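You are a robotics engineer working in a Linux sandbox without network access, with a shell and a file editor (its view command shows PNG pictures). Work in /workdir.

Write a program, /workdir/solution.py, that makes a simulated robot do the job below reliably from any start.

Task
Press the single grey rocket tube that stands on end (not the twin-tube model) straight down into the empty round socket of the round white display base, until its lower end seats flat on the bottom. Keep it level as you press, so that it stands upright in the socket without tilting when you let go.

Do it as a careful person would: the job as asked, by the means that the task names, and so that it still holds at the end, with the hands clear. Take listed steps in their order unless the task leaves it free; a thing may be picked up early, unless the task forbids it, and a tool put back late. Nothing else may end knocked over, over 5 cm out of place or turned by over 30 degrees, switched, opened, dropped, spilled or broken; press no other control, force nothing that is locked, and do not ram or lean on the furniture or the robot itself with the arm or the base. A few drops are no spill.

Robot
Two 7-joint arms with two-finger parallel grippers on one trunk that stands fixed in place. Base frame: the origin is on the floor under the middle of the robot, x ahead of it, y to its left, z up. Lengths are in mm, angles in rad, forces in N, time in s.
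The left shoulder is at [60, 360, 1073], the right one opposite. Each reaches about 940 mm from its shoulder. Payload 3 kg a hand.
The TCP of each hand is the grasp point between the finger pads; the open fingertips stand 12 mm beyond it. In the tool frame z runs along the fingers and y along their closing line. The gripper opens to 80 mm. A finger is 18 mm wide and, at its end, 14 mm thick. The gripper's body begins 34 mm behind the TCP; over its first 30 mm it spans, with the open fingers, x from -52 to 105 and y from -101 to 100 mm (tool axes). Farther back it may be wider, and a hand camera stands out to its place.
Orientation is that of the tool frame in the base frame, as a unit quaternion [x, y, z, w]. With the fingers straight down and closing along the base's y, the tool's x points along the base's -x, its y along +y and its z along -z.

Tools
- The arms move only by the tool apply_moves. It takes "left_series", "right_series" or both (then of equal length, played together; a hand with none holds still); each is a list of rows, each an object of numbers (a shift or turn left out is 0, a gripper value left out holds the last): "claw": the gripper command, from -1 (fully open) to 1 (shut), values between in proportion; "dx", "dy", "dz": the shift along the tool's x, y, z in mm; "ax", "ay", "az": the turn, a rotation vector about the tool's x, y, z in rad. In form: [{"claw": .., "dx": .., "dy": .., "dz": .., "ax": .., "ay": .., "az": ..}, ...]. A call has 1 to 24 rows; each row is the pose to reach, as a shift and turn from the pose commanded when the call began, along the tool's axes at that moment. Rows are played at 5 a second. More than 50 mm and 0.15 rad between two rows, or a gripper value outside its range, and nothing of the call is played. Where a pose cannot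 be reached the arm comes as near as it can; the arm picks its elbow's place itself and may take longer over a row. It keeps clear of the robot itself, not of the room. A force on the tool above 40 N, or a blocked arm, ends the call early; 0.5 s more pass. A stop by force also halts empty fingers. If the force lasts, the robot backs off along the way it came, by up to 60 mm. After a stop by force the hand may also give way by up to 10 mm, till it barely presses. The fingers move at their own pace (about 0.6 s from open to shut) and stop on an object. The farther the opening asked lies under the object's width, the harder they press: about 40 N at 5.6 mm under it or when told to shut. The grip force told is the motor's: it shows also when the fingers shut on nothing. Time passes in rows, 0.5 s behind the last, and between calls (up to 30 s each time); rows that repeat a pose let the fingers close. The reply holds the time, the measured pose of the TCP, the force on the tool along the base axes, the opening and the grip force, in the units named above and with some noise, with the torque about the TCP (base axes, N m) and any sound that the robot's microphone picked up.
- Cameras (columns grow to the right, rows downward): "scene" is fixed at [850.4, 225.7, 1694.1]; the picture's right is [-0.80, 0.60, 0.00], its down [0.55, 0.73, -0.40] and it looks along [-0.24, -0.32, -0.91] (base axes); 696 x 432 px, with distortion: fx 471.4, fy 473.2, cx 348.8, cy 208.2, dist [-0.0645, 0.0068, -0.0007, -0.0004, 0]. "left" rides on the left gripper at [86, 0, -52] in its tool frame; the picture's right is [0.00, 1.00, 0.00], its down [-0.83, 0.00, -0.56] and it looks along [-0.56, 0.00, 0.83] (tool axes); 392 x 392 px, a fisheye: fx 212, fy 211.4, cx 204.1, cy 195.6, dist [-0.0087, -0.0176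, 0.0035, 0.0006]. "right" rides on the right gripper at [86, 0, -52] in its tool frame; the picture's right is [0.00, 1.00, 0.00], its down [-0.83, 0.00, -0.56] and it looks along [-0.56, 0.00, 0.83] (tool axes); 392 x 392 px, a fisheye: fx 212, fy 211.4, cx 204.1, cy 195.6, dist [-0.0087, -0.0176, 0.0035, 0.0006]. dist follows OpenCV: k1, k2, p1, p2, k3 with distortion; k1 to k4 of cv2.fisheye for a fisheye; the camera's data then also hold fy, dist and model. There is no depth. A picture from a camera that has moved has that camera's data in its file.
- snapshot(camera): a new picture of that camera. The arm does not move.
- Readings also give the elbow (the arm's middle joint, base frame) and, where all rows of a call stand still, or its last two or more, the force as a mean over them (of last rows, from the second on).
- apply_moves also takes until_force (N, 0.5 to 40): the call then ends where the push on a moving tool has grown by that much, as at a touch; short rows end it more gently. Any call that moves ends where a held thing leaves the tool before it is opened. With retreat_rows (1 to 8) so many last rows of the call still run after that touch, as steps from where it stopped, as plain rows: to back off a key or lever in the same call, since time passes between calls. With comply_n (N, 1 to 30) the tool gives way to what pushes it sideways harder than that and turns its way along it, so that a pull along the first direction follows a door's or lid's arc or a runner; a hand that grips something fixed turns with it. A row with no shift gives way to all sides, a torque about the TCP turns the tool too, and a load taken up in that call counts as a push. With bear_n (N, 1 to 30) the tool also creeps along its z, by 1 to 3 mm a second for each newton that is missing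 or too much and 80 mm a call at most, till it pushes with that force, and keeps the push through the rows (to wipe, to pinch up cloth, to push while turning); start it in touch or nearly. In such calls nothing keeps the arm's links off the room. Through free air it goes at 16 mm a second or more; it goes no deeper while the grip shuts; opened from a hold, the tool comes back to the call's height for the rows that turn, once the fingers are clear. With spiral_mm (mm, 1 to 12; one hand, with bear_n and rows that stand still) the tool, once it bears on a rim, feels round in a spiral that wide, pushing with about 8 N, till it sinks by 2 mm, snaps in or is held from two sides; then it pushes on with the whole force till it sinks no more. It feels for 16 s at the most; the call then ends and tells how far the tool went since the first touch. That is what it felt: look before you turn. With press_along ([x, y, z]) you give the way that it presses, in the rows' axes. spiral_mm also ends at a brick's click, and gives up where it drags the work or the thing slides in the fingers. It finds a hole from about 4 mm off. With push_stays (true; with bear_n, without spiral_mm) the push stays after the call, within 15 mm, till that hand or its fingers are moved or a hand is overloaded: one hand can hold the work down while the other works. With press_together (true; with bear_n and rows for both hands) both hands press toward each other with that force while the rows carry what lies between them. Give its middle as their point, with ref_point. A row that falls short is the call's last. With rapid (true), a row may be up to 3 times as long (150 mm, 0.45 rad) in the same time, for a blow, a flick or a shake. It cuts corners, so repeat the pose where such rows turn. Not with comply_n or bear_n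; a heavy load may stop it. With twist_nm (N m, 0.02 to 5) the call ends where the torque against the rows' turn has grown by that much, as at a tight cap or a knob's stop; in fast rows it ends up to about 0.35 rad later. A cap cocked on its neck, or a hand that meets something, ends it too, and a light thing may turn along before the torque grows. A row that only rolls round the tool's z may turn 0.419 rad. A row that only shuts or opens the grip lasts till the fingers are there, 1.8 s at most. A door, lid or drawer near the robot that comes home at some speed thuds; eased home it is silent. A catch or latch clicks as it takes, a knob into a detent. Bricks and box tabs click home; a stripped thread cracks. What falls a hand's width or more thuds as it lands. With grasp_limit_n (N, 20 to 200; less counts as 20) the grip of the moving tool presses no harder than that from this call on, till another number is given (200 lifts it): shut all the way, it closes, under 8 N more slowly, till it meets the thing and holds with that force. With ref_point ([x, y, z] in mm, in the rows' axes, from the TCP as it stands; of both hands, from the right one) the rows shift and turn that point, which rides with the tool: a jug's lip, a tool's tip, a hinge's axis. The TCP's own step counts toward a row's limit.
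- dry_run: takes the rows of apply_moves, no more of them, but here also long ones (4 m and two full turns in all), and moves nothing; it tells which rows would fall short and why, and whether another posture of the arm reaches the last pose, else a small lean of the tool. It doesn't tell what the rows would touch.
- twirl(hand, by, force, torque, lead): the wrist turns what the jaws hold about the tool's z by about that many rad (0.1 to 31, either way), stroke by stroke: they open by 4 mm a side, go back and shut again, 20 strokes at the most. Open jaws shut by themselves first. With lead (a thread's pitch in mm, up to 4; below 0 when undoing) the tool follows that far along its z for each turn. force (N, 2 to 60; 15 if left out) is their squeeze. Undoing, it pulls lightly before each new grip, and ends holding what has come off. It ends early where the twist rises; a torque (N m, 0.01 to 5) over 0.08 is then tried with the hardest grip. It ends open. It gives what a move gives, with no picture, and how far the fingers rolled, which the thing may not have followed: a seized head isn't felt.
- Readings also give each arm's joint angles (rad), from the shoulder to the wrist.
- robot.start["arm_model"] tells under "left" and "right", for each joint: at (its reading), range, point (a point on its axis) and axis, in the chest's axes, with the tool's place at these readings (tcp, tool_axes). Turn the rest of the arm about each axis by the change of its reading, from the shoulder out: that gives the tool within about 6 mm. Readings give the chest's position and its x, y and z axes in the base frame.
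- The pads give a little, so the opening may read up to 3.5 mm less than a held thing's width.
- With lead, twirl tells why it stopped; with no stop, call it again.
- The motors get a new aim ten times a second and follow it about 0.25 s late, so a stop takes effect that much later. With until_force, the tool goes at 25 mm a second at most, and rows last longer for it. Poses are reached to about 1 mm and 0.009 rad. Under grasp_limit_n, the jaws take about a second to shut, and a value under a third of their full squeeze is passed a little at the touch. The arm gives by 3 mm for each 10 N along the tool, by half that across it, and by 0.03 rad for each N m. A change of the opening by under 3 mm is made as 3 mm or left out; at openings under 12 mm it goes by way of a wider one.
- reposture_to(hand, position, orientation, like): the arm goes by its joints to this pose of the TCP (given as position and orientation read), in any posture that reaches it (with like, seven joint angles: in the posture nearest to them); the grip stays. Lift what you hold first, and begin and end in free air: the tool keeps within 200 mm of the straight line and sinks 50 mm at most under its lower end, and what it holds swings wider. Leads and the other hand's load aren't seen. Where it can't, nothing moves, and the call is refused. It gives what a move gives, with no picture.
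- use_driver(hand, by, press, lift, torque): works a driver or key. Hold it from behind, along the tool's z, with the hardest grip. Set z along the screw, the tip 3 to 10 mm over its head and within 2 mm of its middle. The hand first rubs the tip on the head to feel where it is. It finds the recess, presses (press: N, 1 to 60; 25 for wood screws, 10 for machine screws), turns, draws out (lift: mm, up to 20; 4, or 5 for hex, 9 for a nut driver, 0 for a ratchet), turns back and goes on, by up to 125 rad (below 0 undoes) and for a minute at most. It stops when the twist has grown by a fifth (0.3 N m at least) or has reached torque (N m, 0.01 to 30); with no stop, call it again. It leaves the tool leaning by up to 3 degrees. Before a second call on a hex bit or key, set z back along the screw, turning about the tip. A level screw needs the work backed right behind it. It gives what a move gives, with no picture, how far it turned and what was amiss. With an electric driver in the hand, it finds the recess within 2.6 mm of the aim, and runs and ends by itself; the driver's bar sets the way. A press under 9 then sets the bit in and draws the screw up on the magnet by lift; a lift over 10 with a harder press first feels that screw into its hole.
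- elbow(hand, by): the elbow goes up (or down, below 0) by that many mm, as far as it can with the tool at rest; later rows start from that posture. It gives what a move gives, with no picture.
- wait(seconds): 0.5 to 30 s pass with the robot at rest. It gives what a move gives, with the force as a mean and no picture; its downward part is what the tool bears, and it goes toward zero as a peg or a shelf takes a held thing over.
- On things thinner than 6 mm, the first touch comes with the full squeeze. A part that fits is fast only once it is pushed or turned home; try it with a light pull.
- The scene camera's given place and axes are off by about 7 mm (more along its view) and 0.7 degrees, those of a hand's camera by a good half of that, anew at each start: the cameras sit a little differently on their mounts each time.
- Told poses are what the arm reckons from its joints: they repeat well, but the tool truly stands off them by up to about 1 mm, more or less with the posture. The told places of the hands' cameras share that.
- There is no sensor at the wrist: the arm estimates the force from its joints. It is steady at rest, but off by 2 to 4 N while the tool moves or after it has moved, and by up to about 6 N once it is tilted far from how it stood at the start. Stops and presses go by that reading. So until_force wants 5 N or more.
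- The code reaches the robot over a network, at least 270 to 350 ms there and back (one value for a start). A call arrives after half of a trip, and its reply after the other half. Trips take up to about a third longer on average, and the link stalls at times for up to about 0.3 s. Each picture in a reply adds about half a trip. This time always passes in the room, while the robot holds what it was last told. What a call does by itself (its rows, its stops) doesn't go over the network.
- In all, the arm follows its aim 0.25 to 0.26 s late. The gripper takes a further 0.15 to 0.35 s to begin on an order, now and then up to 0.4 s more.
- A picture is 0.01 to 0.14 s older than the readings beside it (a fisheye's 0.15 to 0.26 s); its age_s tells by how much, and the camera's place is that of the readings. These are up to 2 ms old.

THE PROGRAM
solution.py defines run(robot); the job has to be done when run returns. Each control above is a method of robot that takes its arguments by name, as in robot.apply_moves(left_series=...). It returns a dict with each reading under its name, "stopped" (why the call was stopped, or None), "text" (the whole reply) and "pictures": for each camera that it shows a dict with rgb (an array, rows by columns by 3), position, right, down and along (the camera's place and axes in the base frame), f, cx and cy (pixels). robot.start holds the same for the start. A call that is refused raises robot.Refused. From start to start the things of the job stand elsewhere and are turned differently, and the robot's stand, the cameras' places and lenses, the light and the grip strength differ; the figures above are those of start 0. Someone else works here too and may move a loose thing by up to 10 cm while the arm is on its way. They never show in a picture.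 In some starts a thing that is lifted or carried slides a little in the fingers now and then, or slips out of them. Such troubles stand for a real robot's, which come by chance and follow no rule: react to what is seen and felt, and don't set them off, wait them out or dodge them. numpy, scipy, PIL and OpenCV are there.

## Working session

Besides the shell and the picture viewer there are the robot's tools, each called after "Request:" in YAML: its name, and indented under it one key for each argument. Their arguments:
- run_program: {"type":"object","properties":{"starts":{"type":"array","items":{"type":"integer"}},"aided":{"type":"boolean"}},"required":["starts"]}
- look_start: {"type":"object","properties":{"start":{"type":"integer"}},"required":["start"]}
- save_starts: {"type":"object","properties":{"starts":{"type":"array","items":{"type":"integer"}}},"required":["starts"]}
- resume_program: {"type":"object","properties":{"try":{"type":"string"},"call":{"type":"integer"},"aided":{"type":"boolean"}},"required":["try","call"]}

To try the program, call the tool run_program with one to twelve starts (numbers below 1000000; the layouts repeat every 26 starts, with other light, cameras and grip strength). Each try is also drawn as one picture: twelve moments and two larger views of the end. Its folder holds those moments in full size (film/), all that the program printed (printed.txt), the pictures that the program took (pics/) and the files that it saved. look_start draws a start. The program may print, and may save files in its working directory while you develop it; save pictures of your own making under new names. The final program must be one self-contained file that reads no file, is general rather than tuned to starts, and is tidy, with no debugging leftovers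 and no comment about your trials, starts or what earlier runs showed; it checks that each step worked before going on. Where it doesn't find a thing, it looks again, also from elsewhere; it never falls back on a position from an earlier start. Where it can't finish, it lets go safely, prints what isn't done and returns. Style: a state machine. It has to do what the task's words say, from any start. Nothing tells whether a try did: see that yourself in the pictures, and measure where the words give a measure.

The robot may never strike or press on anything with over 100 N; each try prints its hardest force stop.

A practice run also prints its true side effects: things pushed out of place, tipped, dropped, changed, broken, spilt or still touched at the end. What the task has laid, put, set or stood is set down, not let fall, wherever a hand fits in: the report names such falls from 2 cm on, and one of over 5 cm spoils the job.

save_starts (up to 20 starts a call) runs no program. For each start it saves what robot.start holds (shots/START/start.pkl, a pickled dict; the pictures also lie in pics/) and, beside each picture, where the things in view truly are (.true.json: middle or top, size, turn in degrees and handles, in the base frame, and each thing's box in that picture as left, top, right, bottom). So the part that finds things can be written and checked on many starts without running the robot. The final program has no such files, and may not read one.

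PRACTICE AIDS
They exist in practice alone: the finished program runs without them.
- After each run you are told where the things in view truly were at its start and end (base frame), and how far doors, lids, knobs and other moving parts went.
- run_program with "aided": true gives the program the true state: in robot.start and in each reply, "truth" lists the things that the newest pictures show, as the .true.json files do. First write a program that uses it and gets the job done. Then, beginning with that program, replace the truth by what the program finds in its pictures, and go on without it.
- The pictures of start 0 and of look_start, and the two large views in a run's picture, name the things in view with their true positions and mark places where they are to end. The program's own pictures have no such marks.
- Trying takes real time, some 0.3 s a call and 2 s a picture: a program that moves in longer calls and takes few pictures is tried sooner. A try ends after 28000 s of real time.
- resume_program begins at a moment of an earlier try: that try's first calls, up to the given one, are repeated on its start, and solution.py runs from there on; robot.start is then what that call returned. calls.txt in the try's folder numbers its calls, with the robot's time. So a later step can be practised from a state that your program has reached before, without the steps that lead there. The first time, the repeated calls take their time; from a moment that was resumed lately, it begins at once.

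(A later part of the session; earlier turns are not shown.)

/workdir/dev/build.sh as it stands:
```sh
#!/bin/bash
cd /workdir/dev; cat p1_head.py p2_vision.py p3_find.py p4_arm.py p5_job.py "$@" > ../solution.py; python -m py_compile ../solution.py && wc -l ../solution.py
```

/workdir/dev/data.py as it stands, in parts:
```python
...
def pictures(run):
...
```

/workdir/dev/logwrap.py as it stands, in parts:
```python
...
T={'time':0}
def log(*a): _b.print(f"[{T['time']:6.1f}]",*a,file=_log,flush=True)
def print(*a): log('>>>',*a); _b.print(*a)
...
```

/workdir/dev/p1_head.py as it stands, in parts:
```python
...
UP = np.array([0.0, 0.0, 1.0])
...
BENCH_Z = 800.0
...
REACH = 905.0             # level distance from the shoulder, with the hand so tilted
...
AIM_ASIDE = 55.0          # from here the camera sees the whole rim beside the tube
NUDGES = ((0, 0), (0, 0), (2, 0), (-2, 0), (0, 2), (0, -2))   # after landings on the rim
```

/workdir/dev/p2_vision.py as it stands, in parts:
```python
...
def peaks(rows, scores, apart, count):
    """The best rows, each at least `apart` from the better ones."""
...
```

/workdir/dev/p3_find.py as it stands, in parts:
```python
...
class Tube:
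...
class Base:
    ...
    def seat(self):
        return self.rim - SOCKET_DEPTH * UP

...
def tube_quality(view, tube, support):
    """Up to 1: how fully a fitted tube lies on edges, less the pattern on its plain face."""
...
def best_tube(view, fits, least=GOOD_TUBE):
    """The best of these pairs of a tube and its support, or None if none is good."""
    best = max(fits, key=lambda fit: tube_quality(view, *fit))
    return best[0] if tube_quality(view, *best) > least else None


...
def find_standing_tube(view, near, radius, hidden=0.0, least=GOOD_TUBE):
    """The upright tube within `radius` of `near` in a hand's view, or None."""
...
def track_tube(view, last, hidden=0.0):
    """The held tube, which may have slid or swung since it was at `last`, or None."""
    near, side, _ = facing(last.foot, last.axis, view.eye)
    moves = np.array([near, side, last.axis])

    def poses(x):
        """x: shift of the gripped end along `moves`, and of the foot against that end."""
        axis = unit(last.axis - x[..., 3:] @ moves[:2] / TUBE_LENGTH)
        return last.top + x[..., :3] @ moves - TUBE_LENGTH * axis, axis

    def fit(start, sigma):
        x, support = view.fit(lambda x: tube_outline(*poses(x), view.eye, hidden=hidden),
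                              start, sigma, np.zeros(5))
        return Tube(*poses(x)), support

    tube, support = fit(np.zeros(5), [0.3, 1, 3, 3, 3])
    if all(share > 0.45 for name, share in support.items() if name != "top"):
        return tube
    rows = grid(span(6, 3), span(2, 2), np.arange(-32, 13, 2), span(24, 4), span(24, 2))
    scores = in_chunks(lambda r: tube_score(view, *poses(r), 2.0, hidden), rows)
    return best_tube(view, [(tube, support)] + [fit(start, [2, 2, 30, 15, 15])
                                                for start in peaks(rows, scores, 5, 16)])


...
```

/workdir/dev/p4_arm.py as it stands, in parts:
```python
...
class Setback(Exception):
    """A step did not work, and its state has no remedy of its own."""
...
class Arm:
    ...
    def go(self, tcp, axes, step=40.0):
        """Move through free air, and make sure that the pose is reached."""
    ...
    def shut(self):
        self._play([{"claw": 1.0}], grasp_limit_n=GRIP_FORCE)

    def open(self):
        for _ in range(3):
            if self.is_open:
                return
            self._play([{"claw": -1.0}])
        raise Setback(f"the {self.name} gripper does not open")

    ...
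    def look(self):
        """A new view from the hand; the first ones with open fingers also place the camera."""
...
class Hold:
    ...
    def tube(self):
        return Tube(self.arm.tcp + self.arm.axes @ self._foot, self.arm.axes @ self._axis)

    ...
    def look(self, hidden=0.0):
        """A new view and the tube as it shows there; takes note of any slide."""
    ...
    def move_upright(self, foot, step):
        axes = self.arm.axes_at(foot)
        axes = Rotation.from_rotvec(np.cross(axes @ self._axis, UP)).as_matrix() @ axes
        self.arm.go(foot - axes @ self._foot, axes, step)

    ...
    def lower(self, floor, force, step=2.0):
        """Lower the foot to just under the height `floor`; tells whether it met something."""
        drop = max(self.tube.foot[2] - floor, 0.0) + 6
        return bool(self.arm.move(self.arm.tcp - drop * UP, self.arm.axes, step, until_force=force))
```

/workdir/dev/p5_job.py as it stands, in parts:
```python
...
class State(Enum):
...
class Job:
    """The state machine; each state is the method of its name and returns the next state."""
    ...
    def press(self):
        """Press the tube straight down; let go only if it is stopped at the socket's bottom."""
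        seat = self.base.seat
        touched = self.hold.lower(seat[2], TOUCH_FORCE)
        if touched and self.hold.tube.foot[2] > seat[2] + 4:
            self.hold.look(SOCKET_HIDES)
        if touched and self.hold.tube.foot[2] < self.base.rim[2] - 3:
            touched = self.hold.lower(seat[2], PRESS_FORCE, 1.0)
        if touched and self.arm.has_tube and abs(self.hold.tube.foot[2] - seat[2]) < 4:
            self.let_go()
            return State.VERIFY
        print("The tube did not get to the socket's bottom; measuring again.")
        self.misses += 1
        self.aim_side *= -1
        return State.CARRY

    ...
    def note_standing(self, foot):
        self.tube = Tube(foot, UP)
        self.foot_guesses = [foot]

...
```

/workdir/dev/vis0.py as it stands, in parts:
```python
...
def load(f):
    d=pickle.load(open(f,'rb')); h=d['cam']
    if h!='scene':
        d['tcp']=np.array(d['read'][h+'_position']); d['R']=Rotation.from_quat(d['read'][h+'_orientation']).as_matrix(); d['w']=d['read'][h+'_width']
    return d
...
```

```bash
cd /workdir/dev && cat logwrap.py; ls ../runs
```

```text
# ---- development wrapper
import time as _time, builtins as _b, pickle as _pk
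_log=open('log.txt','w'); np.set_printoptions(precision=1,suppress=True,linewidth=200)
T={'time':0}
def log(*a): _b.print(f"[{T['time']:6.1f}]",*a,file=_log,flush=True)
def print(*a): log('>>>',*a); _b.print(*a)
def tfoot():
    t=T.get('rocket core stage')
    return None if t is None else (np.array(t['centre'])*FLAT+t['foot_top_z'][0]*UP,t['tilt'])
def trim():
    t=T.get('display base socket'); return None if t is None else np.array(t['top'])+12*UP
class Spy:
    def __init__(s,r): s._r=r; s.start=r.start; s.Refused=r.Refused; s.note(r.start)
    def note(s,r):
        if 'time' in r: T['time']=r['time']
        for t in r.get('truth') or []: T[t['name']]=t
        return r
    def snapshot(s,**k): return s.note(s._r.snapshot(**k))
    def apply_moves(s,**k):
        r=s.note(s._r.apply_moves(**k)); h='left' if 'left_series' in k else 'right'
        extra=[l for l in r['text'].split('\n') if 'heard' in l or 'short' in l]
        log('   mv',h,len(k[h+'_series']),np.array(r[h+'_position']),'w',r[h+'_width'],'F',r[h+'_force'],(r['stopped'] or '')[:70],*extra)
        return r
def _wrap(name,show):
    f=globals()[name]
    def g(*a,**k):
        t=_time.process_time(); r=f(*a,**k); log('  ',name,show(r,*a),f'{_time.process_time()-t:.1f}s'); return r
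    globals()[name]=g
def _tube(r,*a):
    t=tfoot()
    if r is None: return f'None truth {t}'
    return f'{r.foot} lean {math.degrees(r.lean):.1f}'+('' if t is None else f" err {((r.foot+r.top)/2-T['rocket core stage']['centre'])} tilt {t[1]}")
def _base(r,v,*a):
    if r is None: return 'None'
    return f'{r.rim} disc {r.disc} q {fit_base(v,r.rim)[1]:.2f}'+('' if trim() is None else f" err {r.rim-trim()} {(r.disc-T['display base']['centre'])[:2]}")
_wrap('find_standing_tube',_tube); _wrap('track_tube',_tube); _wrap('find_base',_base)
_wrap('is_seated',lambda r,*a:r); _wrap('camera_offset',lambda r,*a:r); _wrap('guess_places',lambda r,*a:f'{np.array(r[0])[:,:2].tolist()} {np.array(r[1])[:,:2].tolist()} truth {trim()} {tfoot()}')
_bt=best_tube
def best_tube(view,fits,*a):
    q=max(tube_quality(view,*f) for f in fits); log(f'      q {q:.2f}'); return _bt(view,fits,*a)
for _s in State:
    if _s is State.END: continue
    def _mk(s,f):
        def g(self):
            log('STATE',s.name,self.arm.name); INJECT(self,s); return f(self)
        return g
    setattr(Job,_s.name.lower(),_mk(_s,getattr(Job,_s.name.lower())))
def INJECT(job,state): pass
def run(robot):
    j=Job(Spy(robot)); j.run(); _b.print('t',T['time'],{k.name:v for k,v in j.visits.items() if v>1})
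003_start4
004_start4
005_start0
005_start1
005_start2
005_start3
006_start1
006_start10
006_start11
006_start12
006_start13
006_start14
006_start15
006_start5
006_start6
006_start7
006_start8
006_start9
007_start16
007_start17
008_start18
008_start19
008_start20
008_start21
008_start22
008_start23
008_start24
008_start25
008_start26
008_start27
008_start28
008_start29
009_start21
009_start22
010_start24
010_start30
010_start31
010_start32
010_start33
010_start34
010_start35
010_start36
010_start37
010_start38
010_start39
010_start6
```

```bash
cd /workdir/runs && grep -n -A14 "STATE PRESS" 010_start33/log.txt | cut -c1-220 | head -60; echo ------; grep -n -B12 -A22 "STATE SET_DOWN" 008_start29/log.txt | cut -c1-220
```

```text
67:[  56.6] STATE PRESS right
68-[  60.2]    mv right 13 [ 817.9 -100.   907. ] w 35.8 F [0.6, 2.6, 3.5] stopped in row 13 (right hand): the force on the tool changed by as mu
69-[  62.2]    mv right 6 [ 817.4 -100.5  906.9] w 35.8 F [-0.8, 1.4, 9.7] 
70-[  62.2] >>> The tube did not get to the socket's bottom; measuring again.
71-[  62.2] STATE CARRY right
72-[  63.5]    mv right 2 [ 818.1 -100.1  919.8] w 35.8 F [0.8, 1.9, -1.6] 
73-[  64.5]    mv right 1 [ 818.1 -100.2  926. ] w 35.8 F [0.9, 1.9, 0.0] 
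74-[  64.5]    track_tube [ 817.3 -100.9  827.2] lean 0.9 err [-0.9 -1.4 -0.4] tilt 1 0.0s
75-[  64.5]    find_base None 0.0s
76-[  64.5]    find_base None 0.1s
77-[  66.6]    mv right 2 [ 822.6 -117.1  927.4] w 35.8 F [0.4, 3.9, 0.7] 
78-[  66.6]    track_tube [ 822.8 -118.1  827.7] lean 0.5 err [-0.8 -0.8 -0.8] tilt 1 0.0s
79-[  66.6]    find_base None 0.0s
80-[  66.6]    find_base None 0.1s
81-[  68.7]    mv right 2 [ 828.4 -134.9  925.8] w 35.8 F [0.8, 3.5, 1.0] 
--
96:[  78.8] STATE PRESS right
97-[  82.4]    mv right 13 [816.5 -98.3 907. ] w 35.8 F [1.7, 2.7, 2.1] stopped in row 13 (right hand): the force on the tool changed by as mu
98-[  85.0]    mv right 7 [816.6 -99.8 906.8] w 35.8 F [0.9, 2.2, 0.5] stopped in row 7 (right hand): the force on the tool changed by as muc
99-[  86.7]    mv right 1 [816.5 -99.4 906.7] w 79.8 F [0.8, 2.8, 1.4] 
100-[  86.7] STATE VERIFY right
101-[  88.7]    mv right 6 [ 760.4 -119.6  972.3] w 79.8 F [3.5, 2.9, 0.4] 
102-[  88.7]       q 0.68
103-[  88.7]    find_standing_tube [817.6 -99.9 806.9] lean 0.0 err [ 0.6  0.1 -1.6] tilt 0 0.0s
104-[  88.7]    is_seated True 0.0s
105-[  88.7] STATE CLEAR right
106-[  88.7] >>> Done: the tube stands upright on the bottom of the socket.
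107-[  90.8]    mv right 2 [ 760.  -119.6 1009.7] w 79.8 F [1.6, 3.6, 1.0] 
108-[  94.5]    mv right 14 [ 381.2 -480.8 1079.7] w 79.8 F [2.5, 1.9, -0.2] 
------
20-[  21.0]    mv right 5 [725.7 205.6 900. ] w 79.9 F [-1.1, -0.4, -0.3] 
21-[  21.0]    camera_offset [-2.9 -0.   3.8] 0.1s
22-[  21.0]       q 0.66
23-[  21.0]    find_standing_tube [724.5 206.  800.5] lean 0.0 err [0.5 0.  1. ] tilt 0 0.1s
24-[  21.0] STATE GRIP right
25-[  24.1]    mv right 1 [725.6 205.2 899.2] w 35.6 F [-1.6, -1.8, -0.8] 
26-[  24.1]       q 0.69
27-[  24.1]    find_standing_tube [725.2 205.7 800.5] lean 0.0 err [ 0.2  0.7 -0. ] tilt 0 0.0s
28-[  24.1] STATE CARRY right
29-[  25.9]    mv right 2 [725.5 205.1 926.1] w 35.4 F [-1.6, -0.5, -0.6] 
30-[  25.9]       q 0.62
31-[  25.9]    track_tube [728.5 211.  795.6] lean 3.0 err [ 1.2  1.  -5. ] tilt 1 1.4s
32:[  25.9] STATE SET_DOWN right
33-[  25.9] >>> Setting the tube down to take it anew.
34-[  29.0]    mv right 2 [727.3 211.8 926.6] w 34.9 F [-0.1, -0.9, 1.7] 
35-[  30.7]    mv right 3 [727.4 212.1 926.6] w 34.9 F [-0.9, -0.8, -0.9] stopped in row 3 (right hand): the force on the tool changed by as muc
36-[  30.7]       q 0.57
37-[  30.7]    track_tube [727.7 210.8 795.8] lean 0.4 err [ 0.8  0.2 -4.7] tilt 3 1.4s
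38-[  34.4]    mv right 1 [728.1 211.5 926.2] w 79.9 F [-0.9, 0.4, -1.8] 
39-[  34.4] STATE FIND_TUBE right
40-[  36.2]    mv right 5 [ 728.4  210.9 1010. ] w 79.9 F [-0.1, -0.6, -0.7] 
41-[  37.8]    mv right 3 [ 651.   146.2 1010.1] w 79.9 F [-2.2, -0.9, -0.4] 
42-[  37.8]       q 0.62
43-[  37.8]    find_standing_tube [732.5 213.9 803.9] lean 0.0 err [7.5 5.9 4.4] tilt 0 0.2s
44-[  37.8] STATE APPROACH right
45-[  40.5]    mv right 6 [695.1 181.3 944.1] w 79.9 F [-1.6, 0.2, -1.2] 
46-[  40.5]       q 0.65
47-[  40.5]    find_standing_tube [725.9 208.3 799.5] lean 0.0 err [0.9 0.3 0. ] tilt 0 0.1s
48-[  42.9]    mv right 5 [725.8 208.5 898.4] w 79.9 F [-0.5, -2.4, -0.5] 
49-[  42.9]       q 0.74
50-[  42.9]    find_standing_tube [725.7 208.7 800.4] lean 0.0 err [0.7 0.7 0.9] tilt 0 0.1s
51-[  44.5]    mv right 1 [725.7 208.4 901. ] w 79.9 F [-1.2, -1.2, -2.0] 
52-[  44.5]       q 0.72
53-[  44.5]    find_standing_tube [725.6 208.5 800.6] lean 0.0 err [0.6 0.5 1.1] tilt 0 0.1s
54-[  44.5] STATE GRIP right
```

```bash
cd /workdir/runs && grep -n -B8 -A8 "STATE PRESS" 010_start24/log.txt | cut -c1-220 | head -90; ls 010_start24 010_start24/pics | head -30
```

```text
73-[  57.0]    track_tube [ 805.7 -112.2  825.8] lean 0.6 err [-0.8  0.1 -0.7] tilt 0 0.0s
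74-[  58.8]    mv right 2 [ 808.9 -129.2  924.5] w 35.4 F [1.4, 1.1, -0.8] 
75-[  58.8]    track_tube [ 809.9 -129.8  824.5] lean 0.5 err [-0.6 -0.5 -0. ] tilt 0 0.0s
76-[  60.7]    mv right 2 [ 813.5 -147.   924.1] w 35.4 F [2.1, 0.7, -0.8] 
77-[  60.7]    track_tube [ 815.8 -147.2  824.6] lean 1.1 err [-0.4 -0.2  0.1] tilt 0 0.0s
78-[  62.4]    mv right 1 [ 816.  -150.7  925.4] w 35.4 F [2.0, 0.0, 0.1] 
79-[  62.4]    track_tube [ 816.6 -150.7  825.9] lean 0.3 err [-0.6  0.3  0.4] tilt 0 0.0s
80-[  64.1]    mv right 1 [ 815.7 -152.3  925.1] w 35.4 F [1.6, 0.1, 0.0] 
81:[  64.1] STATE PRESS right
82-[  66.3]    mv right 13 [ 815.7 -152.3  919.5] w 35.4 F [1.6, -1.3, 1.5] stopped in row 6 (right hand): the force on the tool changed by as muc
83-[  66.3]    track_tube [ 815.3 -151.6  820.8] lean 0.2 err [-1.5  0.2  0.3] tilt 0 0.0s
84-[  66.3] >>> The tube did not get to the socket's bottom; measuring again.
85-[  66.3] STATE CARRY right
86-[  67.9]    mv right 1 [ 815.5 -152.1  924.5] w 35.4 F [1.4, -0.4, 0.9] 
87-[  67.9]    track_tube [ 815.7 -152.7  825.7] lean 0.4 err [-1.4 -0.3  0.2] tilt 0 0.0s
88-[  67.9]    find_base None 0.0s
89-[  67.9]    find_base None 0.1s
--
101-[  76.0]    mv right 2 [ 827.6 -185.8  924.5] w 35.4 F [0.9, -0.7, -2.6] 
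102-[  76.0]    track_tube [ 828.2 -186.5  825.3] lean 0.6 err [-1.2  0.   0.8] tilt 0 0.0s
103-[  77.9]    mv right 2 [ 822.7 -169.2  924.8] w 35.4 F [2.1, 0.1, -0.2] 
104-[  77.9]    track_tube [ 821.7 -169.5  826.1] lean 0.5 err [-1.8 -0.3  0.6] tilt 0 0.0s
105-[  79.9]    mv right 2 [ 817.7 -151.5  924.4] w 35.4 F [2.2, 0.6, 0.0] 
106-[  79.9]    track_tube [ 818.1 -151.4  825. ] lean 0.2 err [-1.2 -0.3 -0.5] tilt 0 0.0s
107-[  81.5]    mv right 1 [ 817.  -150.6  924.7] w 35.4 F [1.8, 0.6, -0.3] 
108-[  82.6]    mv right 1 [ 817.1 -149.6  924.6] w 35.4 F [2.1, 0.6, -0.4] 
109:[  82.6] STATE PRESS right
110-[  84.8]    mv right 13 [ 817.4 -149.7  919.3] w 35.4 F [2.2, 0.1, 0.4] stopped in row 7 (right hand): the force on the tool changed by as muc
111-[  84.8]    track_tube [ 817.3 -149.5  820.5] lean 0.1 err [-1.6 -0.6  0. ] tilt 0 0.0s
112-[  84.8] >>> The tube did not get to the socket's bottom; measuring again.
113-[  84.8] STATE CARRY right
114-[  86.5]    mv right 1 [ 817.1 -149.1  924.7] w 35.4 F [1.6, 1.1, -0.6] 
115-[  86.5]    track_tube [ 817.8 -149.8  825.2] lean 0.5 err [-1.5 -0.4 -0.3] tilt 0 0.0s
116-[  86.5]    find_base None 0.0s
117-[  86.5]    find_base None 0.1s
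--
129-[  94.6]    mv right 2 [ 806.8 -115.2  925. ] w 35.4 F [2.4, -0.3, -0.5] 
130-[  94.6]    track_tube [ 807.9 -115.1  825.1] lean 0.6 err [-0.7 -0.1 -0.4] tilt 0 0.0s
131-[  96.5]    mv right 2 [ 812.5 -131.7  924.9] w 35.4 F [2.3, 0.3, -0.6] 
132-[  96.5]    track_tube [ 813.8 -131.6  824.8] lean 0.6 err [-0.9 -0.5 -0.7] tilt 0 0.0s
133-[  98.4]    mv right 2 [ 816.8 -149.   925.1] w 35.4 F [0.3, 0.8, 0.3] 
134-[  98.4]    track_tube [ 818.3 -149.6  824.7] lean 0.9 err [-0.5  0.  -0.9] tilt 1 0.0s
135-[ 100.1]    mv right 1 [ 816.6 -149.8  924.5] w 35.4 F [0.5, 0.5, 0.1] 
136-[ 101.2]    mv right 1 [ 817.5 -150.3  924.6] w 35.4 F [0.8, 0.6, 0.2] 
137:[ 101.2] STATE PRESS right
138-[ 103.6]    mv right 13 [ 817.9 -150.5  919.5] w 35.4 F [1.2, -0.3, -0.7] stopped in row 7 (right hand): the force on the tool changed by as muc
139-[ 103.6]    track_tube [ 817.6 -151.2  820.7] lean 0.5 err [-1.3  0.3  0.2] tilt 1 0.0s
140-[ 103.6] >>> The tube did not get to the socket's bottom; measuring again.
141-[ 103.6] STATE CARRY right
142-[ 105.2]    mv right 1 [ 817.7 -150.3  923.9] w 35.4 F [1.2, 0.6, -0.6] 
143-[ 105.2]    track_tube [ 818.5 -150.5  824.4] lean 0.4 err [-0.9 -0.4 -0.1] tilt 0 0.0s
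144-[ 105.2]    find_base None 0.0s
145-[ 105.2]    find_base None 0.1s
--
157-[ 113.1]    mv right 2 [ 827.  -185.2  924.4] w 35.4 F [2.6, 0.6, -1.1] 
158-[ 113.1]    track_tube [ 827.8 -185.5  825.5] lean 0.6 err [-0.7 -0.2 -0. ] tilt 0 0.0s
159-[ 115.0]    mv right 2 [ 821.3 -168.4  925. ] w 35.4 F [2.2, 0.5, -1.1] 
160-[ 115.0]    track_tube [ 820.7 -169.5  826.3] lean 0.6 err [-2.   0.2  0.8] tilt 1 0.0s
161-[ 116.8]    mv right 2 [ 815.4 -151.   924.4] w 35.4 F [1.4, -0.4, -0.8] 
162-[ 116.8]    track_tube [ 816.4 -151.4  825. ] lean 0.4 err [-1.1 -0.3  0.5] tilt 0 0.0s
163-[ 118.5]    mv right 1 [ 815.  -150.8  924.1] w 35.4 F [2.1, 0.0, -1.4] 
164-[ 119.6]    mv right 1 [ 815.  -149.8  924.4] w 35.4 F [2.3, 0.1, -1.8] 
165:[ 119.6] STATE PRESS right
166-[ 123.0]    mv right 13 [ 815.8 -150.4  907.4] w 35.4 F [3.0, 0.7, 0.5] stopped in row 12 (right hand): the force on the tool changed by as mu
167-[ 125.2]    mv right 8 [ 814.9 -150.2  907.4] w 35.4 F [2.3, 0.8, 1.2] stopped in row 7 (right hand): the force on the tool changed by as muc
168-[ 126.8]    mv right 1 [ 815.6 -150.2  907.4] w 79.8 F [1.9, 0.5, 0.9] 
169-[ 126.8] STATE VERIFY right
170-[ 128.9]    mv right 6 [ 759.3 -164.9  973.1] w 79.8 F [0.8, -1.8, -0.2] 
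171-[ 128.9]       q 0.72
172-[ 128.9]    find_standing_tube [ 815.7 -150.8  807.8] lean 0.0 err [-0.3 -0.8  0.3] tilt 0 0.1s
173-[ 128.9]    is_seated True 0.1s
010_start24:
calls.txt
film
film.png
log.txt
pics
printed.txt
solution.py

010_start24/pics:
000_left.json
000_left.png
000_right.json
000_right.png
000_scene.json
000_scene.png
001_scene.json
001_scene.png
002_left.json
002_left.png
003_right.json
003_right.png
007_right.json
007_right.png
009_right.json
009_right.png
012_right.json
012_right.png
015_right.json
015_right.png
```

```bash
cd /workdir/dev && cat data.py; python - <<'E'
import re,glob,numpy as np
def arr(s): return np.array([float(x) for x in s.replace(',',' ').split()])
for d in sorted(glob.glob('../runs/0[01][0789]_*')):
    try: L=open(d+'/log.txt').read().split('\n')
    except: continue
    g=[l for l in L if 'guess_places' in l]
    if not g: continue
    m=re.search(r'truth \[([^\]]*)\] \(array\(\[([^\]]*)\]',g[0])
    if not m: print(d,'?',g[0][-120:]); continue
    rim,foot=arr(m[1]),arr(m[2])
    i=[k for k,l in enumerate(L) if 'STATE GRIP' in l]
    if not i: print(d,'nogrip'); continue
    t=[l for l in L[:i[0]] if 'find_standing_tube [' in l][-1]
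    m=re.search(r'tube \[([^\]]*)\].*err \[([^\]]*)\]',t); f2=arr(m[1])-arr(m[2])
    b=[l for l in L if 'find_base [' in l][-1]
    m=re.search(r'base \[([^\]]*)\].*err \[([^\]]*)\]',b); r2=arr(m[1])-arr(m[2])
    print(d[8:],round(np.linalg.norm((f2-foot)[:2]),1),round(np.linalg.norm((r2-rim)[:2]),1),end=' | ')
E
```

```text
"""Load pictures of runs with the log wrapper: yields dict(view, state, truth rim...)."""
import glob,json,re,os
def lib():
    return ''.join(open('/workdir/dev/'+p).read() for p in('p1_head.py','p2_vision.py','p3_find.py','p4_arm.py'))
exec(lib())
np.set_printoptions(precision=2,suppress=True,linewidth=220)
CAM=np.array([[0,1,0],[-0.829,0,-0.559],[-0.559,0,0.829]])
def pictures(run):
    calls=[l.split() for l in open(run+'/calls.txt')]
    tm={int(c[0]):float(c[1]) for c in calls}
    log=open(run+'/log.txt').read().split('\n')
    m=re.search(r'truth \[(.*?)\] \(array\(\[(.*?)\]',''.join(log))
    rim=np.array(m.group(1).split(),float) if m else None; foot=np.array(m.group(2).split(','),float) if m else None
    moves=[];state=None
    for l in log:
        if 'STATE' in l: state=l.split('STATE')[1].split()[0]
        if ' mv ' in l: moves.append((state,l))
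    files=[f[:-5] for f in sorted(glob.glob(run+'/pics/*.json')) if '/000_' not in f]; assert len(files)==sum(c[3]=='snapshot' for c in calls),run
    files=iter(files)
    mi=-1; offs={'left':[],'right':[]}; width={'left':80,'right':80}; state='SURVEY'
    for c in calls:
        if c[3]=='apply_moves':
            mi+=1
            if mi>=len(moves): break
            state,l=moves[mi]; h=l.split(' mv ')[1].split()[0]; width[h]=float(l.split(' w ')[1].split()[0]); continue
        f=next(files); h=f.split('_')[-1]
        if h!='scene':
            pic=json.load(open(f+'.json')); pic['rgb']=cv2.imread(f+'.png')[:,:,::-1]
            A=np.array([pic['right'],pic['down'],pic['along']]); u,_,vt=np.linalg.svd(A.T@CAM); R=u@vt
            tcp=np.array(pic['position'])-R@[86,0,-52]
            if width[h]>75 and len(offs[h])<5:
                o=camera_offset(pic,tcp,R,width[h])
                if o is not None: offs[h].append(o)
            off=np.median(offs[h] or [np.zeros(3)],0)
            yield dict(f=f,view=View(pic,R@off,(tcp+R@PALM_EDGE,R[:,1])),tcp=tcp,R=R,off=off,state=state,rim=rim,foot=foot,hand=h,w=width[h],t=float(c[1]))
007_start16 0.0 0.0 | 007_start17 0.0 0.0 | 008_start18 0.0 0.0 | 008_start19 0.0 0.0 | 008_start20 0.0 0.0 | 008_start21 0.0 0.0 | 008_start22 0.0 0.0 | 008_start23 0.0 0.0 | ../runs/008_start24 nogrip
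008_start25 0.0 0.0 | 008_start26 0.0 0.0 | 008_start27 0.0 0.0 | 008_start28 0.0 0.0 | 008_start29 0.0 0.0 | 010_start24 0.0 0.0 | 010_start30 0.0 0.0 | 010_start31 0.0 0.0 | 010_start32 0.0 0.0 | 010_start33 0.0 0.0 | 010_start34 0.0 0.0 | 010_start35 0.0 0.0 | 010_start36 0.0 0.0 | 010_start37 0.0 0.0 | 010_start38 0.0 0.0 | 010_start39 0.0 0.0 | 010_start6 0.0 0.0 | 
```

```bash
cd /workdir/dev && cat > t14.py <<'E'
from data import *
import data,sys
for run in ['../runs/008_start29','../runs/008_start27','../runs/010_start24']:
    P=list(pictures(run))
    g=[p for p in P if p['state']=='GRIP'][0]
    t0=find_standing_tube(g['view'],g['foot'],8,least=.3)
    c=[p for p in P if p['t']>g['t']][0]
    last=Tube(c['tcp']+c['R']@((t0.foot-g['tcp'])@g['R']),c['R']@(UP@g['R']))
    bt=best_tube
    def spy(view,fits,*a):
        rows=sorted([(round(tube_quality(view,*f),2),f[0].foot.round(1).tolist(),round(math.degrees(f[0].lean),1),{k:round(v,2) for k,v in f[1].items()}) for f in fits],key=lambda r:-r[0])[:7]
        for r in rows: print(r)
        return bt(view,fits,*a)
    data.best_tube=spy
    print(run,c['f'][-14:],last.foot,g['foot']); track_tube(c['view'],last); data.best_tube=bt
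E
python t14.py
```

```text
../runs/008_start29 pics/019_right [724.38 205.77 826.39] [724. 206. 800.]
(np.float64(0.6), [727.4, 211.5, 794.9], 2.9, {'foot': 0.76, 'shoulder': 0.06, 'side_a': 0.68, 'side_b': 0.88, 'top': 0.94})
(np.float64(0.6), [727.4, 211.5, 794.9], 3.0, {'foot': 0.72, 'shoulder': 0.06, 'side_a': 0.68, 'side_b': 0.88, 'top': 0.94})
(np.float64(0.59), [727.4, 211.5, 794.9], 2.9, {'foot': 0.72, 'shoulder': 0.06, 'side_a': 0.66, 'side_b': 0.88, 'top': 0.94})
(np.float64(0.59), [727.4, 211.5, 794.9], 2.9, {'foot': 0.76, 'shoulder': 0.06, 'side_a': 0.65, 'side_b': 0.88, 'top': 0.94})
(np.float64(0.59), [727.4, 211.5, 794.9], 2.9, {'foot': 0.76, 'shoulder': 0.06, 'side_a': 0.65, 'side_b': 0.88, 'top': 0.94})
(np.float64(0.56), [724.7, 208.6, 800.1], 1.2, {'foot': 0.39, 'shoulder': 0.94, 'side_a': 0.55, 'side_b': 0.92, 'top': 0.4})
(np.float64(0.54), [724.7, 208.3, 800.0], 1.1, {'foot': 0.76, 'shoulder': 0.94, 'side_a': 0.34, 'side_b': 0.89, 'top': 0.4})
../runs/008_start27 pics/019_right [779.13  35.13 825.22] [780.  36. 800.]
(np.float64(0.79), [779.4, 34.9, 798.9], 0.2, {'foot': 0.86, 'shoulder': 0.93, 'side_a': 0.93, 'side_b': 0.93, 'top': 0.33})
(np.float64(0.77), [779.4, 34.9, 798.9], 0.2, {'foot': 0.86, 'shoulder': 0.93, 'side_a': 0.9, 'side_b': 0.9, 'top': 0.33})
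(np.float64(0.77), [779.4, 34.9, 798.9], 0.2, {'foot': 0.86, 'shoulder': 0.93, 'side_a': 0.9, 'side_b': 0.9, 'top': 0.33})
(np.float64(0.76), [779.4, 34.9, 798.9], 0.2, {'foot': 0.86, 'shoulder': 0.93, 'side_a': 0.87, 'side_b': 0.93, 'top': 0.33})
(np.float64(0.76), [779.4, 34.9, 798.9], 0.2, {'foot': 0.86, 'shoulder': 0.93, 'side_a': 0.87, 'side_b': 0.93, 'top': 0.33})
(np.float64(0.76), [779.4, 34.9, 798.9], 0.2, {'foot': 0.86, 'shoulder': 0.93, 'side_a': 0.87, 'side_b': 0.93, 'top': 0.33})
(np.float64(0.76), [779.4, 34.9, 798.9], 0.2, {'foot': 0.86, 'shoulder': 0.93, 'side_a': 0.87, 'side_b': 0.93, 'top': 0.33})
../runs/010_start24 pics/020_right [738.44 -22.14 825.9 ] [740. -21. 800.]
(np.float64(0.63), [738.9, -22.8, 800.2], 0.6, {'foot': 0.62, 'shoulder': 0.76, 'side_a': 0.8, 'side_b': 0.59, 'top': 0.72})
(np.float64(0.63), [738.9, -22.8, 800.2], 0.6, {'foot': 0.62, 'shoulder': 0.76, 'side_a': 0.8, 'side_b': 0.6, 'top': 0.72})
(np.float64(0.63), [738.9, -22.8, 800.2], 0.6, {'foot': 0.62, 'shoulder': 0.79, 'side_a': 0.77, 'side_b': 0.6, 'top': 0.68})
(np.float64(0.62), [738.9, -22.8, 800.2], 0.7, {'foot': 0.62, 'shoulder': 0.76, 'side_a': 0.8, 'side_b': 0.56, 'top': 0.72})
(np.float64(0.62), [738.9, -22.8, 800.2], 0.7, {'foot': 0.62, 'shoulder': 0.76, 'side_a': 0.8, 'side_b': 0.56, 'top': 0.72})
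(np.float64(0.56), [736.2, -23.4, 799.8], 1.1, {'foot': 0.46, 'shoulder': 0.79, 'side_a': 0.77, 'side_b': 0.48, 'top': 0.72})
(np.float64(0.54), [736.2, -23.4, 799.8], 1.1, {'foot': 0.46, 'shoulder': 0.79, 'side_a': 0.77, 'side_b': 0.48, 'top': 0.6})
```

```bash
cd /workdir/dev && python - <<'E'
import re
def sub(f,a,b):
    s=open(f).read(); assert s.count(a)==1,(f,a,s.count(a)); open(f,'w').write(s.replace(a,b))
sub('p1_head.py',"NUDGES = ((0, 0), (0, 0), (2, 0), (-2, 0), (0, 2), (0, -2))   # after landings on the rim",
"""OVERTRAVEL = 10.0         # of a move that is to end at a touch
# Shifts of the aim (outward, to the left), one for each landing on the rim.
NUDGES = ((0, 0), (0, 0), (-1.5, 0), (1.5, 0), (0, 1.5), (0, -1.5))""")
sub('p4_arm.py',"drop = max(self.tube.foot[2] - floor, 0.0) + 6","drop = max(self.tube.foot[2] - floor, 0.0) + OVERTRAVEL")
sub('p4_arm.py','"""Lower the foot to just under the height `floor`; tells whether it met something."""','"""Lower the foot toward the height `floor`; tells whether it met something."""')
sub('p5_job.py',"abs(self.hold.tube.foot[2] - seat[2]) < 4:","abs(self.hold.tube.foot[2] - seat[2]) < 5:")
sub('p3_find.py',"""    best = max(fits, key=lambda fit: tube_quality(view, *fit))
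    return best[0] if tube_quality(view, *best) > least else None
""","""    qualities = [tube_quality(view, *fit) for fit in fits]
    return fits[np.argmax(qualities)][0] if max(qualities, default=0.0) > least else None
""")
sub('p3_find.py',"""    return best_tube(view, [(tube, support)] + [fit(start, [2, 2, 30, 15, 15])
                                                for start in peaks(rows, scores, 5, 16)])
""","""    fits = [(tube, support)] + [fit(row, [2, 2, 30, 15, 15]) for row in peaks(rows, scores, 5, 16)]
    return best_tube(view, [pair for pair in fits if pair[0].foot[2] > BENCH_Z - 3])
""")
sub('logwrap.py',"q=max(tube_quality(view,*f) for f in fits)","q=max([tube_quality(view,*f) for f in fits],default=0)")
E
ls ../shots | tr '\n' ' '; python - <<'E'
import pickle,json,glob,numpy as np
for s in range(26):
    try: d=pickle.load(open(f'/workdir/shots/{s}/start.pkl','rb'))
    except Exception as e: print(s,e); continue
    t=json.load(open(glob.glob(f'/workdir/shots/{s}/pics/*scene.true.json')[0]))
    t=t if isinstance(t,list) else t.get('things',t)
    o={x['name']:x.get('centre',x.get('top'))[:2] for x in t}
    print(s,d['left_position'][0],o.get('rocket core stage'),o.get('display base socket'))
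print(o)
E
```

```text
0 1 10 11 12 13 14 15 16 17 18 19 2 20 21 22 23 24 25 26 27 28 29 3 30 31 32 33 34 35 36 37 38 39 4 5 6 7 8 9 0 509.2 [847.0, 154.0] [767.0, -150.0]
1 609.0 [780.0, 36.0] [717.0, -150.0]
2 475.0 [568.0, 133.0] [717.0, -50.0]
3 442.0 [724.0, 206.0] [817.0, -100.0]
4 485.3 [639.0, 143.0] [717.0, -100.0]
5 499.9 [583.0, -43.0] [717.0, -100.0]
6 400.7 [816.0, 314.0] [767.0, -100.0]
7 520.6 [682.0, 145.0] [817.0, -100.0]
8 535.9 [624.0, 197.0] [767.0, -100.0]
9 592.0 [737.0, 65.0] [767.0, -100.0]
10 577.5 [827.0, 233.0] [767.0, -100.0]
11 500.9 [809.0, 1.0] [817.0, -150.0]
12 574.5 [867.0, 27.0] [767.0, -150.0]
13 451.5 [634.0, 187.0] [767.0, -50.0]
14 551.6 [662.0, 47.0] [717.0, -150.0]
15 644.4 [689.0, -87.0] [817.0, -150.0]
16 556.5 [748.0, 46.0] [767.0, -50.0]
17 502.5 [749.0, 157.0] [767.0, -100.0]
18 524.0 [668.0, 160.0] [817.0, -100.0]
19 466.0 [739.0, 38.0] [767.0, -50.0]
20 561.4 [655.0, -103.0] [767.0, -150.0]
21 519.3 [628.0, 262.0] [717.0, -150.0]
22 533.5 [689.0, 274.0] [717.0, -100.0]
23 663.6 [691.0, 10.0] [717.0, -150.0]
24 484.6 [740.0, -21.0] [817.0, -150.0]
25 554.2 [635.0, 143.0] [767.0, -150.0]
{'rocket core stage': [635.0, 143.0], 'display base socket': [767.0, -150.0], 'display base': [745.0, -150.0]}
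```

```bash
cd /workdir/dev && cat > inject.py <<'E'

LAY={14:(662,47),15:(689,-87),16:(748,46),17:(749,157),18:(668,160),19:(739,38),20:(655,-103),21:(628,262),22:(689,274),23:(691,10),24:(740,-21),25:(635,143),6:(816,314),7:(682,145),8:(624,197),9:(737,65),10:(827,233),11:(809,1),12:(867,27),13:(634,187),0:(847,154),1:(780,36),2:(568,133),3:(724,206),4:(639,143),5:(583,-43)}
S={}
def shift_base(job,d):
    d=np.array([*d,0.]); job.base=Base(job.base.rim+d,job.base.disc+d)
def INJECT(job,state):
    global REACH,is_seated,find_base
    if 'lay' not in S:
        c=T['rocket core stage']['centre'][:2]; S['lay']=min(LAY,key=lambda k:np.hypot(*(np.array(LAY[k])-c))); print('layout',S['lay'])
    L=S['lay']; n=job.visits[state]; first=n==1
    if L==14 and state is State.APPROACH and first: job.note_standing(job.tube.foot+[-20,98,0])
    if L==15 and state is State.APPROACH and first: job.note_standing(job.tube.foot+[-100,0,0])
    if L==16 and state is State.CARRY and first: shift_base(job,(0,-100))
    if L==17 and state is State.CARRY and first: shift_base(job,(-70,70))
    if L==18 and state is State.ALIGN and first: shift_base(job,(-46,0)); job.target=job.target+[-46,0,0]
    if L==19 and state is State.ALIGN and first: shift_base(job,(70,70)); job.target=job.target+[70,70,0]
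    if L==6: REACH=800
    if L==20 and state is State.PRESS and first: job.hold._first_foot=job.hold._first_foot+20; job.hold.look(); raise_setdown(job)
    if L==21 and state is State.VERIFY:
        if first: S['f']=is_seated; is_seated=lambda *a:False
        else: is_seated=S['f']
    if L==22 and state is State.ALIGN and first: raise Setback('injected')
    if L==23 and state is State.CARRY: find_base=lambda *a:None
    if L==25 and state is State.ALIGN and first:
        job.hold.move_upright(job.hold.tube.foot+[0,50,0],14.); job.arm.open(); job.arm.go(job.arm.tcp+[0,0,45],job.arm.axes); job.arm.shut(); job.hold.look()
def raise_setdown(job):
    job.press=lambda:(job.__dict__.pop('press'),State.SET_DOWN)[1]
    job.target=job.target; job.hold.move_upright(job.hold.tube.foot+[0,12,0],5.)
    S['skip']=True
_press=Job.press
def _p(self):
    if S['lay']==20 and self.visits[State.PRESS]==1:
        log('STATE PRESS (forced slide)'); self.hold.move_upright(self.hold.tube.foot+[0,12,0],5.); return State.SET_DOWN
    return _press(self)
Job.press=_p
E
./build.sh logwrap.py inject.py
```

```text
1036 ../solution.py
```

Request:
run_program:
  starts: [40,41,42,43,44,45,58,46,47,48,49,51]
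  aided: true

```text
start 40: the program ran to its end; ended at 69 s after 48 calls; force stops 0; side effects: none; picture: runs/011_start40/film.png
truly, at the start (base frame, mm): rocket core stage middle [662.0, 47.0, 862.0], turned -25.0 degrees; display base socket top [717.0, -150.0, 808.0], turned -90.0 degrees; display base middle [695.0, -150.0, 810.0], turned -90.0 degrees; wide brush middle [943.0, -417.0, 804.0], turned 1.0 degrees
truly, at the end (base frame, mm): rocket core stage middle [715.0, -150.0, 870.0], turned -41.0 degrees; display base socket top [717.0, -150.0, 808.0], turned -90.0 degrees
truly, parts that move: black clamp handle turns from 0 (shut) to 40 (open) degrees: -0 at the start, -0 to -0 on the way, -0 at the end
layout 14
The tube is not where it was; looking for it again.
Done: the tube stands upright on the bottom of the socket.
t 69.3 {'FIND_TUBE': 3, 'APPROACH': 2}

start 41: the program ran to its end; ended at 70 s after 48 calls; force stops 0; side effects: none; picture: runs/011_start41/film.png
truly, at the start (base frame, mm): rocket core stage middle [689.0, -87.0, 862.0], turned -66.0 degrees; display base socket top [817.0, -150.0, 808.0], turned -90.0 degrees
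truly, at the end (base frame, mm): rocket core stage middle [818.0, -151.0, 871.0], turned -73.0 degrees; display base socket top [817.0, -150.0, 808.0], turned -90.0 degrees
layout 15
The tube is not where it was; looking for it again.
Done: the tube stands upright on the bottom of the socket.
t 69.5 {'FIND_TUBE': 3, 'APPROACH': 2}

start 42: the program ran to its end; ended at 49 s after 35 calls; force stops 0; side effects: none; picture: runs/011_start42/film.png
truly, at the start (base frame, mm): rocket core stage middle [748.0, 46.0, 862.0], turned -173.0 degrees; display base socket top [767.0, -50.0, 808.0], turned -90.0 degrees; display base middle [745.0, -50.0, 810.0], turned -90.0 degrees; wide brush middle [993.0, -316.0, 804.0], turned 1.0 degrees; round brush middle [1001.0, -344.0, 804.0], turned 4.0 degrees
truly, at the end (base frame, mm): rocket core stage middle [766.0, -50.0, 870.0], turned -180.0 degrees; display base socket top [767.0, -50.0, 808.0], turned -90.0 degrees; vice screw bar middle [595.0, -740.0, 846.0], turned to 0.0 degrees (shut 0.0, open 200.0)
truly, parts that move: vice screw bar turns from 0 (shut) to 200 (open) degrees: 0 at the start, 0 to 0 on the way, 0 at the end
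layout 16
Done: the tube stands upright on the bottom of the socket.
t 49.2 {}

start 43: the program ran to its end; ended at 64 s after 47 calls; force stops 0; side effects: none; picture: runs/011_start43/film.png
truly, at the start (base frame, mm): rocket core stage middle [749.0, 157.0, 862.0], turned -59.0 degrees; display base socket top [767.0, -100.0, 808.0], turned -90.0 degrees; display base middle [745.0, -100.0, 810.0], turned -90.0 degrees
truly, at the end (base frame, mm): rocket core stage middle [766.0, -100.0, 870.0], turned -76.0 degrees; display base socket top [767.0, -100.0, 808.0], turned -90.0 degrees; vice screw bar middle [595.0, -790.0, 846.0], turned to 0.0 degrees (shut 0.0, open 200.0)
truly, parts that move: vice screw bar turns from 0 (shut) to 200 (open) degrees: 0 at the start, 0 to 0 on the way, 0 at the end; black clamp handle turns from 0 (shut) to 40 (open) degrees: -0 at the start, -0 to -0 on the way, -0 at the end
layout 17
Done: the tube stands upright on the bottom of the socket.
t 63.8 {}

start 44: the program ran to its end; ended at 123 s after 104 calls; force stops 0; side effects: none; picture: runs/011_start44/film.png
truly, at the start (base frame, mm): rocket core stage middle [668.0, 160.0, 862.0], turned 176.0 degrees; display base socket top [817.0, -100.0, 808.0], turned -90.0 degrees; display base middle [795.0, -100.0, 810.0], turned -90.0 degrees
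truly, at the end (base frame, mm): rocket core stage middle [816.0, -100.0, 870.0], turned 154.0 degrees; display base socket top [817.0, -100.0, 808.0], turned -90.0 degrees
truly, parts that move: booth fan switch turns from -13 (shut) to 13 (open) degrees: -13 at the start, -13 to -13 on the way, -13 at the end
layout 18
The tube is not where it was; looking for it again.
The tube does not stand in the socket; taking it again.
Done: the tube stands upright on the bottom of the socket.
t 123.2 {'FIND_TUBE': 3, 'APPROACH': 3, 'GRIP': 2, 'CARRY': 2, 'ALIGN': 2, 'PRESS': 2, 'VERIFY': 2}

start 45: the program ran to its end; ended at 145 s after 106 calls; force stops 0; side effects: none; picture: runs/011_start45/film.png
truly, at the start (base frame, mm): rocket core stage middle [739.0, 38.0, 862.0], turned -78.0 degrees; display base socket top [767.0, -50.0, 808.0], turned -90.0 degrees; display base middle [745.0, -50.0, 810.0], turned -90.0 degrees
truly, at the end (base frame, mm): rocket core stage middle [767.0, -50.0, 870.0], turned -84.0 degrees; display base socket top [767.0, -50.0, 808.0], turned -90.0 degrees; vice screw bar middle [595.0, -740.0, 846.0], turned to 0.0 degrees (shut 0.0, open 200.0)
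truly, parts that move: black clamp handle turns from 0 (shut) to 40 (open) degrees: -0 at the start, -0 to -0 on the way, -0 at the end; booth fan switch turns from -13 (shut) to 13 (open) degrees: -13 at the start, -13 to -13 on the way, -13 at the end; vice screw bar turns from 0 (shut) to 200 (open) degrees: 0 at the start, 0 to 0 on the way, 0 at the end
layout 19
The tube did not get to the socket's bottom; measuring again.
CARRY: the socket is not in sight
Done: the tube stands upright on the bottom of the socket.
t 144.7 {'SURVEY': 2, 'FIND_BASE': 2, 'FIND_TUBE': 2, 'APPROACH': 2, 'GRIP': 2, 'CARRY': 3, 'ALIGN': 2, 'PRESS': 2}

start 58: the program ran to its end; ended at 79 s after 58 calls; force stops 0; side effects: none; picture: runs/011_start58/film.png
truly, at the start (base frame, mm): rocket core stage middle [816.0, 314.0, 862.0], turned -162.0 degrees; display base socket top [767.0, -100.0, 808.0], turned -90.0 degrees; display base middle [745.0, -100.0, 810.0], turned -90.0 degrees
truly, at the end (base frame, mm): rocket core stage middle [767.0, -99.0, 870.0], turned 169.0 degrees; display base socket top [767.0, -100.0, 808.0], turned -90.0 degrees; vice screw bar middle [595.0, -790.0, 846.0], turned to 0.0 degrees (shut 0.0, open 200.0)
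truly, parts that move: vice screw bar turns from 0 (shut) to 200 (open) degrees: 0 at the start, 0 to 0 on the way, 0 at the end; black clamp handle turns from 0 (shut) to 40 (open) degrees: -0 at the start, -0 to -0 on the way, -0 at the end; shaker switch turns from -13 (shut) to 13 (open) degrees: -13 at the start, -13 to -13 on the way, -13 at the end
layout 6
Done: the tube stands upright on the bottom of the socket.
t 78.4 {}

start 46: the program ran to its end; ended at 94 s after 75 calls; force stops 0; side effects: none; picture: runs/011_start46/film.png
truly, at the start (base frame, mm): rocket core stage middle [655.0, -103.0, 862.0], turned 138.0 degrees; display base socket top [767.0, -150.0, 808.0], turned -90.0 degrees; display base middle [745.0, -150.0, 810.0], turned -90.0 degrees
truly, at the end (base frame, mm): rocket core stage middle [766.0, -151.0, 870.0], turned 132.0 degrees; display base socket top [767.0, -150.0, 808.0], turned -90.0 degrees
layout 20
Setting the tube down to take it anew.
Done: the tube stands upright on the bottom of the socket.
t 94.1 {'FIND_TUBE': 2, 'APPROACH': 2, 'GRIP': 2, 'CARRY': 2, 'ALIGN': 2, 'PRESS': 2}

start 47: the program ran to its end; ended at 274 s after 189 calls; force stops 0; side effects: none; picture: runs/011_start47/film.png
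truly, at the start (base frame, mm): rocket core stage middle [628.0, 262.0, 862.0], turned -78.0 degrees; display base socket top [717.0, -150.0, 808.0], turned -90.0 degrees; display base middle [695.0, -150.0, 810.0], turned -90.0 degrees
truly, at the end (base frame, mm): rocket core stage middle [717.0, -151.0, 870.0], turned -103.0 degrees; display base socket top [717.0, -150.0, 808.0], turned -90.0 degrees
truly, parts that move: black clamp handle turns from 0 (shut) to 40 (open) degrees: -0 at the start, -0 to -0 on the way, -0 at the end; shaker switch turns from -13 (shut) to 13 (open) degrees: -13 at the start, -13 to -13 on the way, -13 at the end; booth fan switch turns from -13 (shut) to 13 (open) degrees: -13 at the start, -13 to -13 on the way, -13 at the end; booth light switch turns from -13 (shut) to 13 (open) degrees: -13 at the start, -13 to -13 on the way, -13 at the end
layout 21
The tube is not where it was; looking for it again.
Setting the tube down to take it anew.
The tube is not where it was; looking for it again.
The tube is not where it was; looking for it again.
The tube is not where it was; looking for it again.
The tube is not where it was; looking for it again.
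The tube is not where it was; looking for it again.
The tube does not stand in the socket; taking it again.
The tube is not where it was; looking for it again.
Setting the tube down to take it anew.
Done: the tube stands upright on the bottom of the socket.
t 273.4 {'FIND_TUBE': 11, 'APPROACH': 11, 'GRIP': 4, 'CARRY': 4, 'SET_DOWN': 2, 'ALIGN': 2, 'PRESS': 2, 'VERIFY': 2}

start 48: the program ran to its end; ended at 158 s after 118 calls; force stops 0; side effects: none; picture: runs/011_start48/film.png
truly, at the start (base frame, mm): rocket core stage middle [689.0, 274.0, 862.0], turned 116.0 degrees; display base socket top [717.0, -100.0, 808.0], turned -90.0 degrees; display base middle [695.0, -100.0, 810.0], turned -90.0 degrees; wide brush middle [943.0, -366.0, 804.0], turned 1.0 degrees; round brush middle [951.0, -394.0, 804.0], turned 4.0 degrees; twin booster model middle [953.0, 97.0, 818.0], turned -126.0 degrees; fine brush middle [960.0, -427.0, 804.0], turned 7.0 degrees
truly, at the end (base frame, mm): rocket core stage middle [717.0, -101.0, 870.0], turned 88.0 degrees; display base socket top [717.0, -100.0, 808.0], turned -90.0 degrees; vice screw bar middle [545.0, -790.0, 846.0], turned to 0.0 degrees (shut 0.0, open 200.0)
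truly, parts that move: vice screw bar turns from 0 (shut) to 200 (open) degrees: 0 at the start, 0 to 0 on the way, 0 at the end; black clamp handle turns from 0 (shut) to 40 (open) degrees: -0 at the start, -0 to -0 on the way, -0 at the end; shaker switch turns from -13 (shut) to 13 (open) degrees: -13 at the start, -13 to -13 on the way, -13 at the end
layout 22
ALIGN: injected
Done: the tube stands upright on the bottom of the socket.
t 158.2 {'SURVEY': 2, 'FIND_BASE': 2, 'FIND_TUBE': 2, 'APPROACH': 2, 'GRIP': 2, 'CARRY': 2, 'ALIGN': 2}

start 49: the program ran to its end; ended at 243 s after 162 calls; force stops 0; side effects: none; picture: runs/011_start49/film.png
truly, at the start (base frame, mm): rocket core stage middle [691.0, 10.0, 862.0], turned 87.0 degrees; display base socket top [717.0, -150.0, 808.0], turned -90.0 degrees; display base middle [695.0, -150.0, 810.0], turned -90.0 degrees; unpainted model wing middle [900.0, 375.0, 802.0], turned -95.0 degrees; twin booster model middle [953.0, 46.0, 818.0], turned -126.0 degrees; black clamp handle middle [975.0, 305.0, 807.0], turned to -0.0 degrees (shut 0.0, open 40.0); stirring stick middle [865.0, 470.0, 801.0], turned -87.0 degrees
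truly, at the end (base frame, mm): rocket core stage middle [691.0, 10.0, 862.0], turned 88.0 degrees; display base socket top [717.0, -150.0, 808.0], turned -90.0 degrees; display base middle [695.0, -150.0, 810.0], turned -90.0 degrees
truly, parts that move: black clamp handle turns from 0 (shut) to 40 (open) degrees: -0 at the start, -0 to -0 on the way, -0 at the end; booth fan switch turns from -13 (shut) to 13 (open) degrees: -13 at the start, -13 to -13 on the way, -13 at the end; booth light switch turns from -13 (shut) to 13 (open) degrees: -13 at the start, -13 to -13 on the way, -13 at the end; shaker jar holder turns from -50 (shut) to 50 (open) degrees: 0 at the start, 0 to 0 on the way, 0 at the end; shaker switch turns from -13 (shut) to 13 (open) degrees: -13 at the start, -13 to -13 on the way, -13 at the end
layout 23
CARRY: the socket is not in sight
FIND_BASE: the base with its empty socket is not in sight
FIND_BASE: the base with its empty socket is not in sight
FIND_BASE: the base with its empty socket is not in sight
FIND_BASE: the right arm does not reach its aim
SURVEY: the right arm does not reach its aim
Not done: the tube could not be seated in the socket.
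t 243.2 {'SURVEY': 6, 'FIND_BASE': 5, 'RECOVER': 6}

start 51: the program ran to its end; ended at 132 s after 91 calls; force stops 0; side effects: none; picture: runs/011_start51/film.png
truly, at the start (base frame, mm): rocket core stage middle [635.0, 143.0, 862.0], turned 30.0 degrees; display base socket top [767.0, -150.0, 808.0], turned -90.0 degrees; display base middle [745.0, -150.0, 810.0], turned -90.0 degrees; unpainted model wing middle [950.0, 375.0, 802.0], turned -95.0 degrees
truly, at the end (base frame, mm): rocket core stage middle [766.0, -151.0, 871.0], turned 7.0 degrees; display base socket top [767.0, -150.0, 808.0], turned -90.0 degrees
truly, parts that move: black clamp handle turns from 0 (shut) to 40 (open) degrees: -0 at the start, -0 to -0 on the way, -0 at the end
layout 25
Setting the tube down to take it anew.
ALIGN: the tube has slipped out of the fingers
Done: the tube stands upright on the bottom of the socket.
t 131.8 {'SURVEY': 2, 'FIND_BASE': 2, 'FIND_TUBE': 3, 'APPROACH': 3, 'GRIP': 3, 'CARRY': 3, 'ALIGN': 2}
```

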